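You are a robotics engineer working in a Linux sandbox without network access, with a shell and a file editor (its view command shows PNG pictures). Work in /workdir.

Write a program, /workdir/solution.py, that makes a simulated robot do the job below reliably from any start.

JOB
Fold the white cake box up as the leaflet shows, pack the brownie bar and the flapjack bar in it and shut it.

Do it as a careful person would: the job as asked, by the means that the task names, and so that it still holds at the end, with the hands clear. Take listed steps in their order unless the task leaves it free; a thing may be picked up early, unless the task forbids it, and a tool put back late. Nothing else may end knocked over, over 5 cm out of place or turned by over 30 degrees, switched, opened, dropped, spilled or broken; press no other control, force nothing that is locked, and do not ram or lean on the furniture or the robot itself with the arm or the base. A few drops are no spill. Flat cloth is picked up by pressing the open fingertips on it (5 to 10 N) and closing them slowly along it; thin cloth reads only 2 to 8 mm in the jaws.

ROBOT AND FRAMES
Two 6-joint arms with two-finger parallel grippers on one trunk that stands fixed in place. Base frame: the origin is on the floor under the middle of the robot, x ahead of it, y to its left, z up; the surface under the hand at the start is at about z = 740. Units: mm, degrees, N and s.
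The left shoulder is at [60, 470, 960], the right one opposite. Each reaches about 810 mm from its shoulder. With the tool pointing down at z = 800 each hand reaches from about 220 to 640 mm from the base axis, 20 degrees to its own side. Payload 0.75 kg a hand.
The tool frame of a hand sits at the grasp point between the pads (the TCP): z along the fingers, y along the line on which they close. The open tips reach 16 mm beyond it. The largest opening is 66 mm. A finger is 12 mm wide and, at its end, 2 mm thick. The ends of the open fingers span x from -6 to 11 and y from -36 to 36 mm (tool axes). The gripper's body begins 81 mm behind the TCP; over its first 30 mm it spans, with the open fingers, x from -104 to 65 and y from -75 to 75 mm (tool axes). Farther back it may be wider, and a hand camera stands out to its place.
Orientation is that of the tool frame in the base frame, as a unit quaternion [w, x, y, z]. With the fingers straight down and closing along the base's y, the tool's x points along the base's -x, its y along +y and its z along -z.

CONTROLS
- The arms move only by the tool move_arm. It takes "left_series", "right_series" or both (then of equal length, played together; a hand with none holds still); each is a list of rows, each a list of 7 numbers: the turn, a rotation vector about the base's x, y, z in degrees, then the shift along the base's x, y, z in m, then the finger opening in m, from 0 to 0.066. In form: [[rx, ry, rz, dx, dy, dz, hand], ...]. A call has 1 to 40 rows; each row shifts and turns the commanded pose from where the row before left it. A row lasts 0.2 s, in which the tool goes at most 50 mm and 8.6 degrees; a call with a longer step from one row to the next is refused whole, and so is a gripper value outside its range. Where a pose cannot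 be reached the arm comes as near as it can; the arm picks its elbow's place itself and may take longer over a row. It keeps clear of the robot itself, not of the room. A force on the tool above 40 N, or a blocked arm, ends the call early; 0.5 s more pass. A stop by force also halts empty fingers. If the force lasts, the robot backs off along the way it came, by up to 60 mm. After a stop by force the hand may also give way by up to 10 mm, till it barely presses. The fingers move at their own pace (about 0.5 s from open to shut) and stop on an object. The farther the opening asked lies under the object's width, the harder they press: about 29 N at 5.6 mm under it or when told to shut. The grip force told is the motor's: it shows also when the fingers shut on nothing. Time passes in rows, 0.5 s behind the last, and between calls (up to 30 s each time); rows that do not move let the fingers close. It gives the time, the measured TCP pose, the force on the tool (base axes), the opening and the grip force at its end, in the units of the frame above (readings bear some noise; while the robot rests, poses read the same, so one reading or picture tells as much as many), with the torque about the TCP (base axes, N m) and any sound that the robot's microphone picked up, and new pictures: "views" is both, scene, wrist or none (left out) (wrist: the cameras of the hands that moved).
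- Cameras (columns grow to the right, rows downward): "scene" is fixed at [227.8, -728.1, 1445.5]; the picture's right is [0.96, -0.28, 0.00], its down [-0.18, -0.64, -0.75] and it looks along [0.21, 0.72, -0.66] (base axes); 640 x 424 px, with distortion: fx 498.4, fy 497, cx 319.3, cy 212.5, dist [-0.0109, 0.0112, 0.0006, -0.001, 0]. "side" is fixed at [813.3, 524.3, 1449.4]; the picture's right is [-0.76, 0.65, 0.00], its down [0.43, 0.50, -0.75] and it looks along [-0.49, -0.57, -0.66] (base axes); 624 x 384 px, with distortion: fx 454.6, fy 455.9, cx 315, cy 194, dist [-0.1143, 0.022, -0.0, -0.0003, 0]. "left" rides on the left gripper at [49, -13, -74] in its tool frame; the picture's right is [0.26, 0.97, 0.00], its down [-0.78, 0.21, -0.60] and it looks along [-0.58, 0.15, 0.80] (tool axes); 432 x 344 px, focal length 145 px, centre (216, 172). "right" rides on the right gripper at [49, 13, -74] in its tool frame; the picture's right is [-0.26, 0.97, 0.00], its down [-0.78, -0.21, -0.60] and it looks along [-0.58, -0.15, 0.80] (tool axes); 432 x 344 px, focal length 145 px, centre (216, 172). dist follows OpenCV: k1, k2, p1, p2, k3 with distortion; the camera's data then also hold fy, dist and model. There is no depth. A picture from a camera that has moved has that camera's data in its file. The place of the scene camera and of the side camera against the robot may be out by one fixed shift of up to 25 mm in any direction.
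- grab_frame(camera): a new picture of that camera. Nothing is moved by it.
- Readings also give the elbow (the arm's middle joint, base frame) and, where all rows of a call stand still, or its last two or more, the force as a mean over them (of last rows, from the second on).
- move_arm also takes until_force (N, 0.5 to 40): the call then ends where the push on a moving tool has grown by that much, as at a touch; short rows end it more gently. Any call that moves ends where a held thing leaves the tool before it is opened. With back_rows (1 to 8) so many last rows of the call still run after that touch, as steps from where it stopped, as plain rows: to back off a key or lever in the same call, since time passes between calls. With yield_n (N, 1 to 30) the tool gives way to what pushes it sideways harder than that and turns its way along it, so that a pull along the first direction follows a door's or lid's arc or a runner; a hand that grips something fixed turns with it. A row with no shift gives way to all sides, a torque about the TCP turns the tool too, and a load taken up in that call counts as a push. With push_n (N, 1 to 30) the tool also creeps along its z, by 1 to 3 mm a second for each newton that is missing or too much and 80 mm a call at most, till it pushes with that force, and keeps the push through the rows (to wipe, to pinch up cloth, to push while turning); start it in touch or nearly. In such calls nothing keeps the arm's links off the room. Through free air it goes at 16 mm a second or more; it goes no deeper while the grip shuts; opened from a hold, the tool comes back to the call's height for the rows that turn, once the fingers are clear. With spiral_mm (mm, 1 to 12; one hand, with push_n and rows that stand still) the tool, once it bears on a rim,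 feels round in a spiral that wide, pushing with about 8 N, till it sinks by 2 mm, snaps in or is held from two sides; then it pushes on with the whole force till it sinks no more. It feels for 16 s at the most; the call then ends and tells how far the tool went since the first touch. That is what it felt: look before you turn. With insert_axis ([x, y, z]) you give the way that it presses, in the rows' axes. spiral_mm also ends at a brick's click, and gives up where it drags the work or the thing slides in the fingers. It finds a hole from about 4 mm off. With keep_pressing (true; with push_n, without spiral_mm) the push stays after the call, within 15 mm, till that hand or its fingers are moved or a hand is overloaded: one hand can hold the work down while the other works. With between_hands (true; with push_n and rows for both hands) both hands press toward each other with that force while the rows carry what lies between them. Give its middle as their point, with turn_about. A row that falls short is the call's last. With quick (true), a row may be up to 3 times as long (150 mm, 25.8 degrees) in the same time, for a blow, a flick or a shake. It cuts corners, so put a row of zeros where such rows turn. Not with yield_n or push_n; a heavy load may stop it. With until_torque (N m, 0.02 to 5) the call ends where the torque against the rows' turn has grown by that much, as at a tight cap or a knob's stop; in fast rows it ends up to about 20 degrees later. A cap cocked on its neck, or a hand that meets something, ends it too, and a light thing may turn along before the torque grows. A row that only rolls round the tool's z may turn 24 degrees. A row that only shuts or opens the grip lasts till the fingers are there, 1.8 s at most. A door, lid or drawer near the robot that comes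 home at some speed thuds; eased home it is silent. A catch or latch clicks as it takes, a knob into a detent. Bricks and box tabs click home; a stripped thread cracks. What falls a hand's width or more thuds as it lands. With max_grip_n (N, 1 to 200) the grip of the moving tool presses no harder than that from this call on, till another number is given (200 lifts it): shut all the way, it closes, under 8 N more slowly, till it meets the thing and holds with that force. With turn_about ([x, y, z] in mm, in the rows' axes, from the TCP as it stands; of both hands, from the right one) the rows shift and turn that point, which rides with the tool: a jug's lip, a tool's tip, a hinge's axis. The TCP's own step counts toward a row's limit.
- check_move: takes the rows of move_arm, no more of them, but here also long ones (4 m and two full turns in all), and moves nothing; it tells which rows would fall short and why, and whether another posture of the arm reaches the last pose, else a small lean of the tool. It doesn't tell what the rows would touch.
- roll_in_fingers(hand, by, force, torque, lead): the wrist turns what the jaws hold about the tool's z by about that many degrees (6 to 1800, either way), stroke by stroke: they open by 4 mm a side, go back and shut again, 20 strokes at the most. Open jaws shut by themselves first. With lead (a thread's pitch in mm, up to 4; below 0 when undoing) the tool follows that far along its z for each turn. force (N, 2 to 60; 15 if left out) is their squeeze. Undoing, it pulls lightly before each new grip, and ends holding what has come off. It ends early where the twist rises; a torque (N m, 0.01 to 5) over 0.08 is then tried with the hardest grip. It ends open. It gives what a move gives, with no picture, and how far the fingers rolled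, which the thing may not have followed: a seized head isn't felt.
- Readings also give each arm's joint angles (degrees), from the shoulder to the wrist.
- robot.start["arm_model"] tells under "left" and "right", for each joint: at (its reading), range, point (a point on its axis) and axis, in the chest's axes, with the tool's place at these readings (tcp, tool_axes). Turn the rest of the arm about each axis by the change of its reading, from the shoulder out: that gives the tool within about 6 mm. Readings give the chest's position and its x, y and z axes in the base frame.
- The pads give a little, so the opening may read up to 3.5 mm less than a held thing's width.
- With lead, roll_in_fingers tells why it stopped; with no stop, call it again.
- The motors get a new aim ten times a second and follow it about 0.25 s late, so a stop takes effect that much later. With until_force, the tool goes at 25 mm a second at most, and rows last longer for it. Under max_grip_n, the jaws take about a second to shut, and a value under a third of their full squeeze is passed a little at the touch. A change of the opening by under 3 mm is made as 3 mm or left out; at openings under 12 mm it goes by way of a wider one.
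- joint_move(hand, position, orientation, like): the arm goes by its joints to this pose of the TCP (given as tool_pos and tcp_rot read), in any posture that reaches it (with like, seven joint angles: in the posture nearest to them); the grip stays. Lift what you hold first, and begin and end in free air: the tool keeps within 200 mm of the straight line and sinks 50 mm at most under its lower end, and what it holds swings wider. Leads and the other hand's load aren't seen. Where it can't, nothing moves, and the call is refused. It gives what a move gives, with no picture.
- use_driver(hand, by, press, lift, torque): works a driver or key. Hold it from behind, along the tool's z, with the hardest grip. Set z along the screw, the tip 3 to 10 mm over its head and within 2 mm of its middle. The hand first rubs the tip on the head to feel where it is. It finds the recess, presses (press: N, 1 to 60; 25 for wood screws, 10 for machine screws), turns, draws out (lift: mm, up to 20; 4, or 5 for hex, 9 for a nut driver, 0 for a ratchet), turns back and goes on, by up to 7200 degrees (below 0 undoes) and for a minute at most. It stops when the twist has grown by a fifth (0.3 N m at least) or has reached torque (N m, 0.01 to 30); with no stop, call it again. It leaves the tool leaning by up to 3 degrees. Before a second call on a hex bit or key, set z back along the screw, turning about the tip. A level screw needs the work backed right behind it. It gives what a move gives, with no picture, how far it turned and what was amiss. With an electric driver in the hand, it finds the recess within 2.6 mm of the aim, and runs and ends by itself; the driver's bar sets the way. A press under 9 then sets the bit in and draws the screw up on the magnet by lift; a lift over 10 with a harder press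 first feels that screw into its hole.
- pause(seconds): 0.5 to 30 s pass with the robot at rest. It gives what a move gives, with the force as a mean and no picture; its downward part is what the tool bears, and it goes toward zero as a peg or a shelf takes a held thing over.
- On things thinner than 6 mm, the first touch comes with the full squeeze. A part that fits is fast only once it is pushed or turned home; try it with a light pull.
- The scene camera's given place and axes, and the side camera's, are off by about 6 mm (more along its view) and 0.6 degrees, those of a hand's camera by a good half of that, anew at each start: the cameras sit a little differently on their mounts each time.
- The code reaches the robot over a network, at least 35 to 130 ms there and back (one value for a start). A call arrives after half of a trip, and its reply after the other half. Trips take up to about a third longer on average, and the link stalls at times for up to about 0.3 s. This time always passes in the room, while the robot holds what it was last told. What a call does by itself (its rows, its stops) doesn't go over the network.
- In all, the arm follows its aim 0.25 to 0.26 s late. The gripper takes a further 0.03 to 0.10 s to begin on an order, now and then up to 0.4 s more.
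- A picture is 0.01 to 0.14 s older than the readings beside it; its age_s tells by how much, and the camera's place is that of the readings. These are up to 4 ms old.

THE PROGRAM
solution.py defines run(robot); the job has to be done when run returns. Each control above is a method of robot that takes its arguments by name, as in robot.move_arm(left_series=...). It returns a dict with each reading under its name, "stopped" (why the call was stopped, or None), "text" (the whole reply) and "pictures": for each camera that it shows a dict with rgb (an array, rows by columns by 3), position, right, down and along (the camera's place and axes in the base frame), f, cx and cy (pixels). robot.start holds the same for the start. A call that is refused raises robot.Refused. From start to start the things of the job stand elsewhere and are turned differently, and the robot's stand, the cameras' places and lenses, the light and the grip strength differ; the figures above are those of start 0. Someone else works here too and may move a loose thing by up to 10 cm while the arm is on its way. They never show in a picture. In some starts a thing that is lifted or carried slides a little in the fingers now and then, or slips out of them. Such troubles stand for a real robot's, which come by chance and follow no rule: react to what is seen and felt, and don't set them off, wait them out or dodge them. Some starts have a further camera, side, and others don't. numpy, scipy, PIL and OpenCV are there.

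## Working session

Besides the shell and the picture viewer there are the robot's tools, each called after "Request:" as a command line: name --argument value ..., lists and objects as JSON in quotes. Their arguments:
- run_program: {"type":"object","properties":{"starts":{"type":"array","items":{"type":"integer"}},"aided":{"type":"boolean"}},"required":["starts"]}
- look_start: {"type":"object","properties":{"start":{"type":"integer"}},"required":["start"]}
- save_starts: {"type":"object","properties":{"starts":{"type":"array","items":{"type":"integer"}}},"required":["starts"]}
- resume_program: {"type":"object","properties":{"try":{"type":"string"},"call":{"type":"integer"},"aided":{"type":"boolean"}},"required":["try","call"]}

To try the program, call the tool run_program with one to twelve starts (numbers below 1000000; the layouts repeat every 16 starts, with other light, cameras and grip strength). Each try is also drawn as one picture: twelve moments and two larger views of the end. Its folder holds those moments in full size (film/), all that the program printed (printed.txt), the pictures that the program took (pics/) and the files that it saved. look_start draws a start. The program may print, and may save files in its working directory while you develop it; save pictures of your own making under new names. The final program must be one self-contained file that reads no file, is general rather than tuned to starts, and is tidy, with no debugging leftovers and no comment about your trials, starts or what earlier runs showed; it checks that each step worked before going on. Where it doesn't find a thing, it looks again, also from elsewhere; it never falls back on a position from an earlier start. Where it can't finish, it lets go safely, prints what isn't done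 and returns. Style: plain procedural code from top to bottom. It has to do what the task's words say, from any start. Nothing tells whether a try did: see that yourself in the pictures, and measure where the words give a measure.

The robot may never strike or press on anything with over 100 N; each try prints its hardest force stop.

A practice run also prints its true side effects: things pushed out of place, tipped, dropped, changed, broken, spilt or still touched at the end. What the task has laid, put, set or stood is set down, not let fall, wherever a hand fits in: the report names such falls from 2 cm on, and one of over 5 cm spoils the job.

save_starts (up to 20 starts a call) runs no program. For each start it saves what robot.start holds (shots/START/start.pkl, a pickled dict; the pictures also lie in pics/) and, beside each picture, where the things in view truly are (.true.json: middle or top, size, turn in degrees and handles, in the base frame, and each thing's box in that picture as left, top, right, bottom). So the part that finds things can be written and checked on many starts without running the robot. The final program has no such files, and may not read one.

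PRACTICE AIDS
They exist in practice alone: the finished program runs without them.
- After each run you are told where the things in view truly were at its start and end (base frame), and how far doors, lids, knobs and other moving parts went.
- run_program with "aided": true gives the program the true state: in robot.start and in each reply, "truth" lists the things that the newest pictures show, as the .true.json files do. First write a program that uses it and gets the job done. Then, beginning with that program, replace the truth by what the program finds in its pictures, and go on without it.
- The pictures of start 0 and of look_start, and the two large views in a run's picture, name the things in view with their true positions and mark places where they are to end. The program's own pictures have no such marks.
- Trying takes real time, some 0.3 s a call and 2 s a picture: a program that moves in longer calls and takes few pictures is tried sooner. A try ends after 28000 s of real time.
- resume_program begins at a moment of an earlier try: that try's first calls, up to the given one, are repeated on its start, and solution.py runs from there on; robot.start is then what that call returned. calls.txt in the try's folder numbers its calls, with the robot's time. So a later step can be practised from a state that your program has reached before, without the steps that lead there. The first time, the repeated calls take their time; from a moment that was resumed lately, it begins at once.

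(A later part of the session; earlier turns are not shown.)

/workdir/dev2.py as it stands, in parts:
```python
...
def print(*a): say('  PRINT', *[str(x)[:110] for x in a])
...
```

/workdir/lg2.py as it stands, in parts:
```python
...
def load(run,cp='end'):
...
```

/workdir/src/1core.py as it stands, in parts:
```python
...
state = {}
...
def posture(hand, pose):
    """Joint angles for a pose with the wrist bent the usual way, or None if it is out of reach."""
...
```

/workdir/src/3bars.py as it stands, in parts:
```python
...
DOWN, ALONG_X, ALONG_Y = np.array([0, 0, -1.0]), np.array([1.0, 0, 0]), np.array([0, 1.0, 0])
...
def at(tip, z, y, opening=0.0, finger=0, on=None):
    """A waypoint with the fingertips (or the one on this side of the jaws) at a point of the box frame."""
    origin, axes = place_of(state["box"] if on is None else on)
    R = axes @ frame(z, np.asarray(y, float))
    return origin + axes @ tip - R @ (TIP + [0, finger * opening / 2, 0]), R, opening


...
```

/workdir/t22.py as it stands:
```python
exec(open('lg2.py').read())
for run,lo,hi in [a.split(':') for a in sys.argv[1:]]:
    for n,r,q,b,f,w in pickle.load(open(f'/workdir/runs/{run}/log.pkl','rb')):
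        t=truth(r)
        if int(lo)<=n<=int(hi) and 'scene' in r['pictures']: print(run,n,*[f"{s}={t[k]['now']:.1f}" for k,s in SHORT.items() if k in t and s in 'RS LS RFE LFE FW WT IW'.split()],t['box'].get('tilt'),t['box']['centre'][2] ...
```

Request:
resume_program --try "077_start43" --call 291 --aided true

```text
start 43: the program ran to its end; ended at 726 s after 99 calls; force stops 1, the hardest at 40 N; side effects: none; picture: runs/081_start43/film.png
truly, at the start (base frame, mm): white cake box middle [358.0, -59.0, 741.0], turned 158.0 degrees; brownie bar middle [312.0, 265.0, 749.0], turned 131.0 degrees; white cake box inside top [358.0, -61.0, 743.0], turned 158.0 degrees; flapjack bar middle [596.0, 224.0, 749.0], turned 161.0 degrees; white cake box right side middle [258.0, -18.0, 741.0], turned to -0.0 degrees (shut 90.0, open 0.0); white cake box back wall middle [315.0, -164.0, 741.0], turned to -0.0 degrees (shut 90.0, open 0.0); white cake box left side middle [459.0, -101.0, 741.0], turned to -0.0 degrees (shut 90.0, open 0.0); white cake box front wall middle [402.0, 45.0, 741.0], turned to -0.0 degrees (shut 90.0, open 0.0); white cake box wall top middle [413.0, 73.0, 741.0], turned to -0.0 degrees (shut 90.0, open 0.0); white cake box right back ear middle [216.0, -122.0, 741.0], turned to 0.0 degrees (shut 90.0, open 0.0); white cake box right front ear middle [301.0, 86.0, 741.0], turned to -0.0 degrees (shut 90.0, open 0.0); white cake box left back ear middle [416.0, -205.0, 741.0], turned to 0.0 degrees (shut 90.0, open 0.0); white cake box left front ear middle [501.0, 3.0, 741.0], turned to -0.0 degrees (shut 90.0, open 0.0); white cake box inner wall middle [424.0, 100.0, 741.0], turned to -0.0 degrees (shut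 90.0, open 0.0); white cake box lid middle [274.0, -264.0, 741.0], turned to -0.0 degrees (shut 90.0, open 0.0); white cake box right lid wing middle [183.0, -230.0, 741.0], turned to 0.0 degrees (shut 90.0, open 0.0)
truly, at the end (base frame, mm): white cake box middle [393.0, -8.0, 742.0], turned 179.0 degrees; brownie bar middle [446.0, 314.0, 749.0], turned 90.0 degrees; white cake box inside top [393.0, -9.0, 743.0], turned 179.0 degrees; flapjack bar middle [548.0, 360.0, 749.0], turned 91.0 degrees; white cake box lid flap middle [386.0, -332.0, 742.0], turned to 0.2 degrees (shut 90.0, open 0.0); white cake box lid middle [388.0, -229.0, 741.0], turned to 0.0 degrees (shut 90.0, open 0.0); white cake box right lid wing middle [290.0, -230.0, 742.0], turned to 1.3 degrees (shut 90.0, open 0.0); white cake box left lid wing middle [486.0, -235.0, 742.0], turned to 1.2 degrees (shut 90.0, open 0.0); white cake box wall top middle [396.0, 112.0, 787.0], turned to 43.0 degrees (shut 90.0, open 0.0); white cake box inner wall middle [396.0, 86.0, 798.0], turned to 66.2 degrees (shut 90.0, open 0.0); white cake box back wall middle [391.0, -121.0, 742.0], turned to -0.0 degrees (shut 90.0, open 0.0); white cake box right back ear middle [339.0, -97.0, 767.0], turned to 75.0 degrees (shut 90.0, open 0.0); white cake box front wall middle [396.0, 96.0, 762.0], turned to 51.8 degrees (shut 90.0, open 0.0); white cake box left back ear middle [444.0, -99.0, 767.0], turned to 76.8 degrees (shut 90.0, open 0.0); white cake box right front ear middle [344.0, 78.0, 767.0], turned to 88.3 degrees (shut 90.0, open 0.0); white cake box left front ear middle [447.0, 75.0, 767.0], turned to 89.5 degrees (shut 90.0, open 0.0)
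truly, parts that move: white cake box right side turns from 90 (shut) to 0 (open) degrees: -0 at the start, -0 to 91.6 on the way, 91.3 at the end; white cake box back wall turns from 90 (shut) to 0 (open) degrees: -0 at the start, -0 to 1.9 on the way, -0 at the end; white cake box left side turns from 90 (shut) to 0 (open) degrees: -0 at the start, -0 to 91.6 on the way, 91.6 at the end; white cake box front wall turns from 90 (shut) to 0 (open) degrees: -0 at the start, -0 to 90.5 on the way, 51.8 at the end; white cake box wall top turns from 90 (shut) to 0 (open) degrees: -0 at the start, -0 to 76.9 on the way, 43 at the end; white cake box right back ear turns from 90 (shut) to 0 (open) degrees: 0 at the start, 0 to 85.9 on the way, 75 at the end; white cake box right front ear turns from 90 (shut) to 0 (open) degrees: -0 at the start, -0 to 90.2 on the way, 88.3 at the end; white cake box left back ear turns from 90 (shut) to 0 (open) degrees: 0 at the start, 0 to 94.4 on the way, 76.8 at the end
```

```bash
cd /workdir && cut -c1-170 runs/081_start43/out.txt | head -32
```

```text
  #305 seat_tabs:1199 L tip=[ 0.7 78.6 21. ] miss=[ 0.7 -2.4  7. ] F=[-15.  19.   4.] w=45 g=0.8 dbox [2.9 0.3 0.7] RS=91 LS=88 RFE=90 LFE=89 RBE=86 LBE=94 FW=88 WT=77 IW
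  #306 grip seat_tabs:1200 10.50 23.10
  #308 seat_tabs:1201 L tip=[ 3.  81.3 20.8] miss=[ 3.  -0.7  5.8] F=[ 16. -19.  -4.] w=8 g=22.9 dbox [ 3.9 -1.7 -0.3] FW=90 WT=63 IW=116
  #309 grip seat_tabs:1211 8.70 11.90
  #311 seat_tabs:1213 L tip=[-3.6 83.7  3.1] miss=[-3.6  0.7 -1.9] F=[ 12. -15.  26.] w=9 g=9.8 dbox [2.9 0.3 0.7] WT=67 IW=113
  #313 grip seat_tabs:1208 9.20 3.60
  #317 let_go:721 R tip=[ -4.8 -60.6  82.4] miss=[-0.3 -5.  -4.5] F=[ 8.  8. -7.] w=36 g=0.1 dbox [11.9  2.3  4.7] RBE=75
  #320 square_side:1184 R tip=[ 80.4 -20.7  19.3] miss=[-1.1  4.3  1.3] F=[-8. -7.  5.] w=36 g=0.1 dbox [11.9  2.3  4.7] 
  #321 grip square_side:1185 2.20 14.10
  #324 seat_tabs:1210 L tip=[-0.5 85.  18.8] miss=[-0.5  2.  -1.2] F=[-2. -0. -5.] w=10 g=2.2 dbox [ 3.9  1.3 -0.3] tilt 1 LS=92 LBE=92
  #325 grip seat_tabs:1211 8.70 12.70
  #327 seat_tabs:1213 L tip=[-0.6 85.7  2.9] miss=[-0.6  2.7 -2.1] F=[  9. -15.  27.] w=9 g=13.6 dbox [ 3.9  1.3 -0.3] 
  #329 grip seat_tabs:1208 9.20 3.70
  #333 let_go:721 R tip=[ 80.6 -55.8  92.7] miss=[ 2.3 -0.3  0.5] F=[12. 10. -5.] w=36 g=0.0 dbox [ 3.9  2.3 -0.3] LBE=80
  #336 square_side:1184 R tip=[-82.5 -23.4  19.9] miss=[-1.   1.6  1.9] F=[-2. -3.  5.] w=36 g=0.1 dbox [ 4.9  2.3 -0.3] 
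  #337 grip square_side:1185 2.40 14.20
  #340 seat_tabs:1210 L tip=[-2.4 85.7 15.4] miss=[-2.4  2.7 -4.6] F=[-0.  1. -7.] w=9 g=3.2 dbox [ 2.9  2.3 -0.3] tilt 5 BW=2
  #341 grip seat_tabs:1211 8.70 12.40
  #343 seat_tabs:1213 L tip=[-4.7 87.6  3.2] miss=[-4.7  4.6 -1.8] F=[-1. -4. 30.] w=9 g=13.4 dbox [0.9 4.3 0.7] BW=0
  #345 grip seat_tabs:1208 9.20 3.70
  #349 let_go:721 R tip=[-81.  -62.9  91.5] miss=[ 0.2 -2.3 -2.5] F=[ 8.  9. -7.] w=36 g=0.1 dbox [1.9 5.3 0.7] 
  #352 square_side:1184 R tip=[ 83.2 -24.1  20.8] miss=[1.7 0.9 2.8] F=[ 1. -0.  4.] w=36 g=0.0 dbox [1.9 5.3 0.7] 
  #353 grip square_side:1185 2.60 13.70
  #356 seat_tabs:1210 L tip=[-1.7 88.8 15. ] miss=[-1.7  5.8 -5. ] F=[ 6. -6. -6.] w=9 g=3.3 dbox [2.9 5.3 0.7] tilt 6 LBE=76 BW=2
  #357 grip seat_tabs:1211 8.30 22.70
  #359 seat_tabs:1213 L tip=[-1.  91.5  3.2] miss=[-1.   8.5 -1.8] F=[ 4. -9. 32.] w=8 g=22.9 dbox [ 2.9  7.3 -0.3] LBE=68 BW=0
  #361 grip seat_tabs:1208 9.00 3.90
  #365 let_go:721 R tip=[ 80.5 -60.7  93.7] miss=[ 3.3 -1.5  3.4] F=[12. 10. -7.] w=36 g=0.1 dbox [ 3.9  8.3 -0.3] LBE=76
  #368 square_side:1184 R tip=[-83.6 -25.5  17.7] miss=[-2.1 -0.5 -0.3] F=[-3. -5.  6.] w=36 g=0.0 dbox [ 3.9  8.3 -0.3] 
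  #369 grip square_side:1185 2.60 14.20
  #372 seat_tabs:1210 L tip=[ 1.3 91.  12.5] miss=[ 1.3  8.  -7.5] F=[ 1.  1. -9.] w=9 g=4.3 dbox [ 3.9  7.3 -2.3] tilt 5 RBE=64
  #373 grip seat_tabs:1211 8.50 22.80
```

```bash
cd /workdir && python3 t22.py 081_start43:308:378; cd runs/080_start43/pics; ls | tr '\n' ' ' | sed 's/[0-9]*_[a-z]*.json//g'
```

```text
081_start43 308 RS=91.4 LS=88.2 RFE=89.8 LFE=89.8 FW=90.3 WT=63.3 IW=116.4 0 741.0
081_start43 311 RS=91.4 LS=88.2 RFE=89.7 LFE=89.7 FW=90.1 WT=67.0 IW=112.9 0 741.0
081_start43 317 RS=91.6 LS=88.2 RFE=89.7 LFE=89.7 FW=90.1 WT=67.2 IW=112.7 0 742.0
081_start43 320 RS=91.6 LS=88.2 RFE=89.7 LFE=89.7 FW=90.1 WT=67.2 IW=112.7 0 742.0
081_start43 324 RS=91.6 LS=91.6 RFE=89.7 LFE=89.7 FW=90.1 WT=66.5 IW=112.6 1 744.0
081_start43 327 RS=91.6 LS=91.6 RFE=89.7 LFE=89.7 FW=90.1 WT=67.9 IW=112.1 0 741.0
081_start43 333 RS=91.6 LS=91.6 RFE=89.7 LFE=89.7 FW=90.1 WT=67.8 IW=112.1 0 742.0
081_start43 336 RS=91.6 LS=91.6 RFE=89.7 LFE=89.7 FW=90.1 WT=67.8 IW=112.1 0 742.0
081_start43 340 RS=91.6 LS=91.6 RFE=89.7 LFE=89.7 FW=90.1 WT=67.7 IW=112.2 5 749.0
081_start43 343 RS=91.6 LS=91.6 RFE=89.7 LFE=89.7 FW=90.1 WT=67.9 IW=112.0 0 741.0
081_start43 349 RS=91.6 LS=91.6 RFE=89.7 LFE=89.7 FW=90.1 WT=67.8 IW=112.1 0 742.0
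081_start43 352 RS=91.6 LS=91.6 RFE=89.7 LFE=89.7 FW=90.1 WT=67.8 IW=112.1 0 742.0
081_start43 356 RS=91.6 LS=91.6 RFE=89.7 LFE=89.7 FW=90.1 WT=67.8 IW=112.1 6 751.0
081_start43 359 RS=91.6 LS=91.6 RFE=89.7 LFE=89.7 FW=90.1 WT=68.4 IW=111.6 0 741.0
081_start43 365 RS=91.6 LS=91.6 RFE=89.7 LFE=89.7 FW=90.1 WT=68.3 IW=111.7 0 742.0
081_start43 368 RS=91.6 LS=91.6 RFE=89.7 LFE=89.7 FW=90.1 WT=68.3 IW=111.7 0 742.0
081_start43 372 RS=91.6 LS=91.6 RFE=89.7 LFE=89.7 FW=90.1 WT=68.2 IW=111.8 5 749.0
 338_scene.png  352_scene.png  355_scene.png  358_scene.png  362_scene.png  365_scene.png  369_scene.png  372_scene.png  376_scene.png  379_scene.png  383_scene.png  386_scene.png  388_scene.png  390_scene.png  392_scene.png  394_scene.png  396_scene.png  398_scene.png  400_scene.png  402_scene.png  404_scene.png  408_scene.png  409_left.png  410_right.png  411_scene.png 
```

```bash
cd /workdir && cat > t21.py <<'E'
exec(open('lg2.py').read())
state.update(pickle.load(open('runs/077_start43/cp_16.pkl','rb'))[1])
for box in [(390,-20,0),(405,5,4),(375,-35,-4),(410,20,-4)]:
  state['box']=np.array(box,float)
  for z in [(0.8,0.35,-1),(0.8,0.5,-1),(0.6,0.4,-1),(1,0.2,-1)]:
    out=[]
    for s in (1,-1):
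        y=s*np.cross(z,ALONG_Y)
        for tip in [(-62,80,57),(-120,-10,110)]:
            q=posture('right',at(tip,z,y)); out.append(None if q is None else q.round(1).tolist())
    print(box,z,*out)
  print(' left',posture('left',at((40,83,25),DOWN,ALONG_Y)), 'hold',posture('right',at((0,-25,2),(0,.65,-1),ALONG_X)))
E
python3 t21.py
```

```text
(390, -20, 0) (0.8, 0.35, -1) [1.3, 0.8, 1.4, -1.0, 0.6, -2.9] [1.4, 0.4, 1.9, -1.1, 0.6, -2.7] [1.3, 0.8, 1.4, -1.0, 0.7, 0.3] [1.4, 0.4, 1.9, -1.1, 0.6, 0.5]
(390, -20, 0) (0.8, 0.5, -1) [1.3, 0.7, 1.5, -1.2, 0.5, -2.7] [1.4, 0.4, 2.0, -1.3, 0.5, -2.5] [1.3, 0.7, 1.5, -1.1, 0.5, 0.4] [1.4, 0.4, 2.0, -1.3, 0.5, 0.6]
(390, -20, 0) (0.6, 0.4, -1) None [1.3, 0.4, 1.9, -0.9, 0.5, -2.8] [1.3, 0.7, 1.4, -0.8, 0.5, 0.1] [1.3, 0.4, 1.9, -0.9, 0.5, 0.3]
(390, -20, 0) (1, 0.2, -1) [1.4, 0.8, 1.3, -1.0, 0.9, -2.8] [1.4, 0.5, 1.8, -1.1, 0.8, -2.6] [1.4, 0.9, 1.3, -1.0, 0.9, 0.3] [1.5, 0.5, 1.8, -1.1, 0.9, 0.5]
 left [ 0.8  0.9  1.  -0.1  1.2  0.9] hold [0.8 0.7 1.7 0.9 0.5 1.5]
(405, 5, 4) (0.8, 0.35, -1) None [1.3, 0.4, 1.9, -1.1, 0.6, -2.8] [1.3, 0.8, 1.3, -0.9, 0.6, 0.1] [1.3, 0.4, 1.8, -1.1, 0.6, 0.4]
(405, 5, 4) (0.8, 0.5, -1) [1.3, 0.8, 1.5, -1.1, 0.5, -2.9] [1.3, 0.4, 1.9, -1.3, 0.4, -2.6] [1.3, 0.8, 1.4, -1.0, 0.5, 0.2] [1.3, 0.4, 1.9, -1.2, 0.4, 0.5]
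(405, 5, 4) (0.6, 0.4, -1) None None [1.2, 0.8, 1.3, -0.7, 0.5, -0.1] [1.3, 0.4, 1.8, -0.8, 0.5, 0.1]
(405, 5, 4) (1, 0.2, -1) [1.3, 0.9, 1.2, -1.0, 0.8, -2.9] [1.4, 0.5, 1.8, -1.1, 0.8, -2.7] [1.3, 0.9, 1.2, -1.0, 0.8, 0.2] [1.4, 0.5, 1.7, -1.1, 0.8, 0.4]
 left [ 0.8  0.9  1.1 -0.1  1.2  0.9] hold [0.8 0.8 1.5 0.8 0.6 1.6]
(375, -35, -4) (0.8, 0.35, -1) [1.3, 0.8, 1.5, -1.0, 0.7, -2.8] [1.4, 0.4, 1.9, -1.1, 0.7, -2.6] [1.3, 0.8, 1.4, -1.0, 0.7, 0.3] [1.4, 0.4, 1.9, -1.1, 0.7, 0.5]
(375, -35, -4) (0.8, 0.5, -1) [1.3, 0.7, 1.6, -1.2, 0.6, -2.6] [1.4, 0.4, 2.0, -1.2, 0.6, -2.4] [1.3, 0.7, 1.5, -1.1, 0.6, 0.5] [1.4, 0.4, 2.0, -1.2, 0.6, 0.7]
(375, -35, -4) (0.6, 0.4, -1) [1.3, 0.7, 1.5, -0.8, 0.6, -2.9] [1.4, 0.3, 2.0, -0.9, 0.6, -2.7] [1.3, 0.7, 1.5, -0.8, 0.6, 0.2] [1.4, 0.4, 1.9, -0.9, 0.6, 0.4]
(375, -35, -4) (1, 0.2, -1) [1.4, 0.8, 1.3, -1.0, 0.9, -2.8] [1.5, 0.5, 1.8, -1.1, 0.9, -2.6] [1.4, 0.9, 1.3, -1.0, 0.9, 0.3] [1.5, 0.5, 1.8, -1.1, 0.9, 0.5]
 left [ 0.9  1.   0.9 -0.1  1.2  0.8] hold [0.8 0.7 1.8 1.  0.4 1.4]
(410, 20, -4) (0.8, 0.35, -1) None [1.4, 0.5, 1.6, -1.0, 0.7, -2.8] [1.3, 1.0, 1.0, -0.8, 0.8, 0.1] [1.4, 0.6, 1.6, -1.0, 0.8, 0.3]
(410, 20, -4) (0.8, 0.5, -1) [1.3, 0.9, 1.2, -0.9, 0.6, -2.9] [1.4, 0.5, 1.7, -1.1, 0.6, -2.7] [1.3, 0.9, 1.2, -0.9, 0.7, 0.2] [1.4, 0.5, 1.7, -1.1, 0.6, 0.5]
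(410, 20, -4) (0.6, 0.4, -1) None [1.3, 0.5, 1.7, -0.8, 0.6, -2.9] [1.3, 0.9, 1.1, -0.6, 0.7, -0.0] [1.3, 0.5, 1.6, -0.8, 0.6, 0.2]
(410, 20, -4) (1, 0.2, -1) None [1.4, 0.6, 1.5, -1.0, 1.0, -2.8] [1.3, 1.1, 0.8, -0.9, 1.1, 0.1] [1.4, 0.7, 1.5, -1.0, 1.0, 0.4]
 left [ 0.8  0.9  1.1 -0.1  1.2  0.7] hold [0.8 0.8 1.5 0.7 0.5 1.8]
```

```bash
cd /workdir && wc -l src/*.py && cat src/1core.py
```

```text
  320 src/1core.py
  356 src/2vis.py
  301 src/3bars.py
  444 src/4fold.py
   63 src/5run.py
 1484 total
"""Fold the white cake box, pack the brownie bar and the flapjack bar in it, and shut it."""

import itertools

import numpy as np
import cv2
from scipy.ndimage import map_coordinates
from scipy.spatial.transform import Rotation

# ---------------------------------------------------------------- geometry

HANDS = ("left", "right")
TABLE = 740.0
TIP = np.array([3.5, 0.0, 16.0])            # middle of the shut fingers' edge, tool frame
JOINTS = [0, 1, 3, 4, 5, 6]                 # the readings list a fixed joint too
STIFFNESS = np.array([200.0, 260, 230, 70, 150, 70])    # N m per radian at each joint
state = {}


class Failed(Exception):
    """A step could not be carried through."""


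def unit(v):
    v = np.asarray(v, float)
    return v / np.linalg.norm(v)


def turn(rotvec):
    return cv2.Rodrigues(np.asarray(rotvec, float))[0]


def rotvec(R):
    return Rotation.from_matrix(R).as_rotvec()


def frame(z, y):
    """Tool axes with the fingers along z, closing as nearly along y as can be."""
    z = unit(z)
    y = unit(y - z * np.dot(y, z))
    return np.column_stack([np.cross(y, z), y, z])


def read_pose(reply, hand):
    w, x, y, z = reply[hand + "_tcp_rot"]
    return np.array(reply[hand + "_tool_pos"], float), Rotation.from_quat([x, y, z, w]).as_matrix()


# ---------------------------------------------------------------- arm model

def forward(arm, q):
    """TCP, tool axes, joint points and joint axes at the joint angles q."""
    R, t, points, axes = np.eye(3), np.zeros(3), np.empty((6, 3)), np.empty((6, 3))
    for i in range(6):
        points[i], axes[i] = R @ arm["point"][i] + t, R @ arm["axis"][i]
        R = R @ turn(arm["axis"][i] * (q[i] - arm["at"][i]))
        t = points[i] - R @ arm["point"][i]
    return R @ arm["tcp"] + t, R @ arm["axes"], points, axes


def inverse(arm, p, R, q):
    """Joint angles near q for a pose, and the distance that is left."""
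    q, (low, high) = q.copy(), arm["range"].T
    for _ in range(40):
        p0, R0, points, axes = forward(arm, q)
        error = np.concatenate([p - p0, 200 * cv2.Rodrigues(R @ R0.T)[0].ravel()])
        if np.abs(error).max() < 0.01:
            break
        J = np.vstack([np.cross(axes, p0 - points).T, 200 * axes.T])
        while True:     # joints at the end of their range are left out, one by one
            step = np.linalg.solve(J.T @ J + np.eye(6), J.T @ error)
            blocked = np.abs(step) * np.where(step < 0, q <= low, q >= high)
            if blocked.max() < 1e-9:
                break
            J[:, blocked.argmax()] = 0
        q = np.clip(q + step * min(1, 0.4 / (np.abs(step).max() + 1e-12)), low, high)
    return q, np.linalg.norm(error)


def gravity(arm, q):
    """Rough torque of the arm's own weight at each joint, N m."""
    p, R, points, axes = forward(arm, q)
    masses = ((1, 0.8, 0.3 * points[1] + 0.7 * points[2]), (2, 0.32, (points[2] + points[3]) / 2),
              (3, 0.41, 0.3 * points[3] + 0.7 * points[4]), (4, 0.12, (points[4] + points[5]) / 2),
              (5, 0.6, p + R @ [-20, 0, -105]))
    torque = np.zeros(6)
    for last, mass, at in masses:
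        lever = at - points[:last + 1]
        torque[:last + 1] += 0.00981 * mass * (axes[:last + 1, 1] * lever[:, 0] - axes[:last + 1, 0] * lever[:, 1])
    return torque


def true_pose(arm, q, cal=None):
    """Where the TCP really is at the joint readings q.  cal: joint zeros, tilt and shift of the foot, camera mount."""
    cal = arm["cal"] if cal is None else cal
    p, R = forward(arm, q + np.radians(cal[:6]))[:2]
    tilt, foot = turn(np.radians(cal[6:9])), arm["point"][1]
    return foot + tilt @ (p - foot) + cal[9:12], tilt @ R


def joints_for(arm, p, R, q):
    """Joint readings at which the TCP really has this pose."""
    cal = arm["cal"]
    tilt, foot, zero = turn(np.radians(cal[6:9])), arm["point"][1], np.radians(cal[:6])
    q, left = inverse(arm, foot + tilt.T @ (p - foot - cal[9:12]), tilt.T @ R, q + zero)
    return q - zero, left


def take_readings(reply):
    state["clicks"] += str(reply.get("heard")).count("click")
    for hand in HANDS:
        arm = state[hand]
        if hand + "_tool_pos" in reply:
            q = np.radians(np.array(reply[hand + "_joint angles"])[JOINTS])
            p, R = read_pose(reply, hand)
            for _ in range(2):
                p0, R0, points, axes = forward(arm, q)
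                J = np.vstack([np.cross(axes, p0 - points).T, 80 * axes.T])
                q = q + np.linalg.solve(J.T @ J + 1500 * np.eye(6), J.T @ np.r_[p - p0, 80 * rotvec(R @ R0.T)])
            arm["q"], arm["width"] = q, reply[hand + "_width"]
    return reply


def set_up(robot):
    state.clear()
    state.update(robot=robot, part=None, folds={}, rolled=False, clicks=0, attempt=0, firmness=1.0)
    start = robot.start
    chest = np.array([0, 0, round(start["chest position"][2])])
    for hand in HANDS:
        model = start["arm_model"][hand]
        state[hand] = {
            "at": np.radians(np.array(model["at"])[JOINTS]),
            "range": np.radians(np.array(model["range"])[JOINTS]),
            "point": np.array(model["point"])[JOINTS] + chest,
            "axis": np.array([unit(a) for a in np.array(model["axis"])[JOINTS]]),
            "tcp": np.array(model["tcp"]) + chest,
            "axes": Rotation.from_matrix(np.array(model["tool_axes"]).T).as_matrix(),
            "cal": np.zeros(18),
            "lead": np.zeros((2, 6)),
            "push": np.zeros(3),
            "astray": False,
            "opening": float(start[hand + "_width"])}
        state[hand]["range"][2, 0] = 0.35       # the elbow is never quite stretched
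    take_readings(start)
    for hand in HANDS:
        arm = state[hand]
        arm["aim"] = arm["q"] + dead_band(arm, arm["q"]).mean(0)
        arm["goal"] = true_pose(arm, arm["q"])


# ---------------------------------------------------------------- motion

def dead_band(arm, q):
    """How far the command has to lead each joint to move it down (row 0) and up (row 1)."""
    torque = gravity(arm, q)
    sag = -torque * [0, 0.21, 0.12, 0.5, 0.1, 0]
    friction = np.array([0.18, 0.45 + 0.1 * abs(torque[1]), 0.55, 0.2, 0.27, 0.25])
    return np.radians([sag - friction, sag + friction]) + arm["lead"]


def interpolate(hand, way, step, degrees):
    """Short steps from the hand's last goal through waypoints (position, axes, opening[, force of the fingertips])."""
    arm = state[hand]
    (p0, R0), w0, f0, poses = arm["goal"], arm["opening"], arm["push"], []
    for p, R, w, *force in way:
        p, R, w = p0 if p is None else np.asarray(p, float), R0 if R is None else R, w0 if w is None else w
        f = np.asarray(force[0], float) if force else np.zeros(3)
        rv = rotvec(R @ R0.T)
        a, b = p0 + R0 @ TIP, p + R @ TIP
        n = int(max(np.linalg.norm(b - a) / step, np.degrees(np.linalg.norm(rv)) / degrees, np.linalg.norm(f - f0) / 8)) + 1
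        for t in np.arange(1, n + 1) / n:
            Rt = turn(rv * t) @ R0
            poses.append((a + t * (b - a) - Rt @ TIP, Rt, w, f0 + t * (f - f0)))
        p0, R0, w0, f0 = p, R, w, f
    return poses


def force_lead(arm, q, force):
    """How far the command has to lead each joint for the fingertips to push with this force."""
    p, R, points, axes = forward(arm, q)
    return np.cross(axes, p + R @ TIP - points) @ force * state["firmness"] / 1000 / STIFFNESS


def rows_for(hand, poses):
    """move_arm rows that lead the joints through the poses, with their friction fed forward."""
    arm = state[hand]
    q, at, aim, rows = arm["q"], arm["q"].copy(), arm["aim"].copy(), []
    p0, R0 = forward(arm, aim)[:2]
    way, push = np.zeros(6), arm["push"]
    for p, R, w, force in poses:
        q, left = joints_for(arm, p, R, q)
        if left > 3 + 0.4 * max(0, (p + R @ TIP)[2] - TABLE - 20):
            raise Failed("the %s hand can't reach %s" % (hand, np.round(p)))
        band = dead_band(arm, q) + force_lead(arm, q, force)
        moved = np.abs(q - at) > np.radians([0.04, 0.05, 0.08, 0.15, 0.1, 0.2])
        urged = np.where(moved, q - at, force_lead(arm, q, force - push))
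        driven = np.abs(urged) > 0.0006
        way = np.where(driven, np.sign(urged), way)
        at, push = np.where(moved, q, at), force
        aim = np.where(driven, q + np.where(way > 0, band[1], band[0]), np.clip(aim, at + band[0], at + band[1]))
        p1, R1 = forward(arm, aim)[:2]
        rv = np.degrees(rotvec(R1 @ R0.T))
        n = int(max(np.linalg.norm(p1 - p0) / 48, np.linalg.norm(rv) / 8.4)) + 1
        rows += [[*(rv / n).tolist(), *((p1 - p0) / n / 1000).tolist(), min(66.0, max(0.0, float(w))) / 1000]] * n
        p0, R0 = p1, R1
    return rows, {"aim": aim, "wanted": q, "way": way, "goal": poses[-1][:2], "opening": poses[-1][2],
                  "push": poses[-1][3]}


def send(series, **options):
    """Play rows.  A stop leaves both arms' commands where the arms are; what follows it presses less firmly."""
    reply = take_readings(state["robot"].move_arm(**{hand + "_series": rows for hand, rows in series.items()}, **options))
    if reply["stopped"] or "out of reach" in reply["text"]:
        for arm in (state[hand] for hand in HANDS):
            arm.update(aim=arm["q"].copy(), goal=true_pose(arm, arm["q"]), push=np.zeros(3), astray=True,
                       lead=arm["lead"] - arm["lead"].mean(0))
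        state["firmness"] = max(0.5, state["firmness"] - 0.15)
        raise Failed(reply["stopped"] or "a row was out of reach")
    return reply


def move(left=None, right=None, step=25.0, degrees=6.0, free=True, views=None, **options):
    """Move the hands through their waypoints; in free air the friction estimate learns from the result."""
    series, plans = {}, {}
    for hand, way in (("left", left), ("right", right)):
        if way is not None:
            way = [way] if isinstance(way, tuple) else way
            series[hand], plans[hand] = rows_for(hand, interpolate(hand, way, step, degrees))
    count = max(len(rows) for rows in series.values()) + 1
    for rows in series.values():
        rows += [[0.0] * 6 + [rows[-1][6]]] * (count - len(rows))
    for first in range(0, count, 40):
        if views and first + 40 >= count:
            options["views"] = views
        reply = send({hand: rows[first:first + 40] for hand, rows in series.items()}, **options)
    for hand, plan in plans.items():
        arm = state[hand]
        arm.update(plan)
        if free and arm["astray"]:
            arm["aim"], arm["astray"] = arm["aim"] + arm["q"] - plan["wanted"], False
        elif free:
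            miss = np.clip(plan["wanted"] - arm["q"], -0.03, 0.03)
            arm["lead"] += miss * np.where(plan["way"] == [[-1], [1]], 0.8, 0.4) * (plan["way"] != 0)
    return reply


def bear(hand, force):
    """Let the fingertips, where they now touch, push with this force; returns the force read, friction included."""
    arm = state[hand]
    lead = force_lead(arm, arm["q"], force)
    band = dead_band(arm, arm["q"])
    aim = arm["q"] + lead + band.mean(0) + np.clip(lead / 0.003, -1, 1) * (band[1] - band[0]) / 2
    (p0, R0), (p1, R1) = forward(arm, arm["aim"])[:2], forward(arm, aim)[:2]
    row = [*(np.degrees(rotvec(R1 @ R0.T)) / 4).tolist(), *((p1 - p0) / 4000).tolist(), float(arm["opening"]) / 1000]
    reply = send({hand: [row] * 4})
    arm["aim"], arm["goal"], arm["push"] = aim, true_pose(arm, arm["q"]), np.asarray(force, float)
    return np.linalg.norm(reply[hand + "_wrist_force"])


def grip(hand, opening, force=200):
    """Set the opening and the limit of the squeeze; returns the width reached."""
    state[hand]["opening"] = opening
    return send({hand: [[0.0] * 6 + [opening / 1000]] * 2}, max_grip_n=force)[hand + "_width"]


def dwell(seconds=7.0):
    """Wait; a crease that is kept bent meanwhile sets."""
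    take_readings(state["robot"].pause(seconds=seconds))


def tip_of(hand):
    p, R = true_pose(state[hand], state[hand]["q"])
    return p + R @ TIP


def miss_of(hand):
    p, R = state[hand]["goal"]
    return tip_of(hand) - (p + R @ TIP)


def settle(*hands, within=1.2, tries=4):
    """Repeat the last goal till the fingertips are on it."""
    for _ in range(tries):
        off = [hand for hand in hands if np.linalg.norm(miss_of(hand)) > within]
        if not off:
            break
        move(**{hand: (None, None, None) for hand in off})


def posture(hand, pose):
    """Joint angles for a pose with the wrist bent the usual way, or None if it is out of reach."""
    arm = state[hand]
    for roll in (0.0, 2.0, -2.0):
        q, left = joints_for(arm, *pose[:2], np.array([0.9, 0.4, 1.3, 0.0, 1.0, roll]))
        if left < 0.5 and q[4] > 0.15 and abs(q[3]) < 2.4 and abs(q[5]) < 2.95:
            return q
    return None


def swing(hand, pose, start=None):
    """Waypoints that take the arm to a pose by its joints."""
    arm = state[hand]
    q0 = joints_for(arm, *(start or arm["goal"])[:2], arm["q"])[0]
    q1 = posture(hand, pose)
    if q1 is None:
        raise Failed("the %s hand can't reach %s" % (hand, np.round(pose[0])))
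    count = int(np.abs(q1 - q0).max() / 0.1) + 1
    return [(*true_pose(arm, q0 + (q1 - q0) * (i + 1) / count), pose[2]) for i in range(count)]


def raised(pose, height):
    """The pose with its fingertips at least this high over the table."""
    p, R = pose[:2]
    return p + [0, 0, max(0.0, TABLE + height - (p + R @ TIP)[2])], R, pose[2] if len(pose) > 2 else None


def travel(hand, pose, height=110.0, **options):
    """Go up to a safe height, across, and down to the pose."""
    up = raised(state[hand]["goal"], height)
    return move(**{hand: [up] + swing(hand, raised(pose, height), up) + [pose]}, step=35, degrees=8, **options)
```

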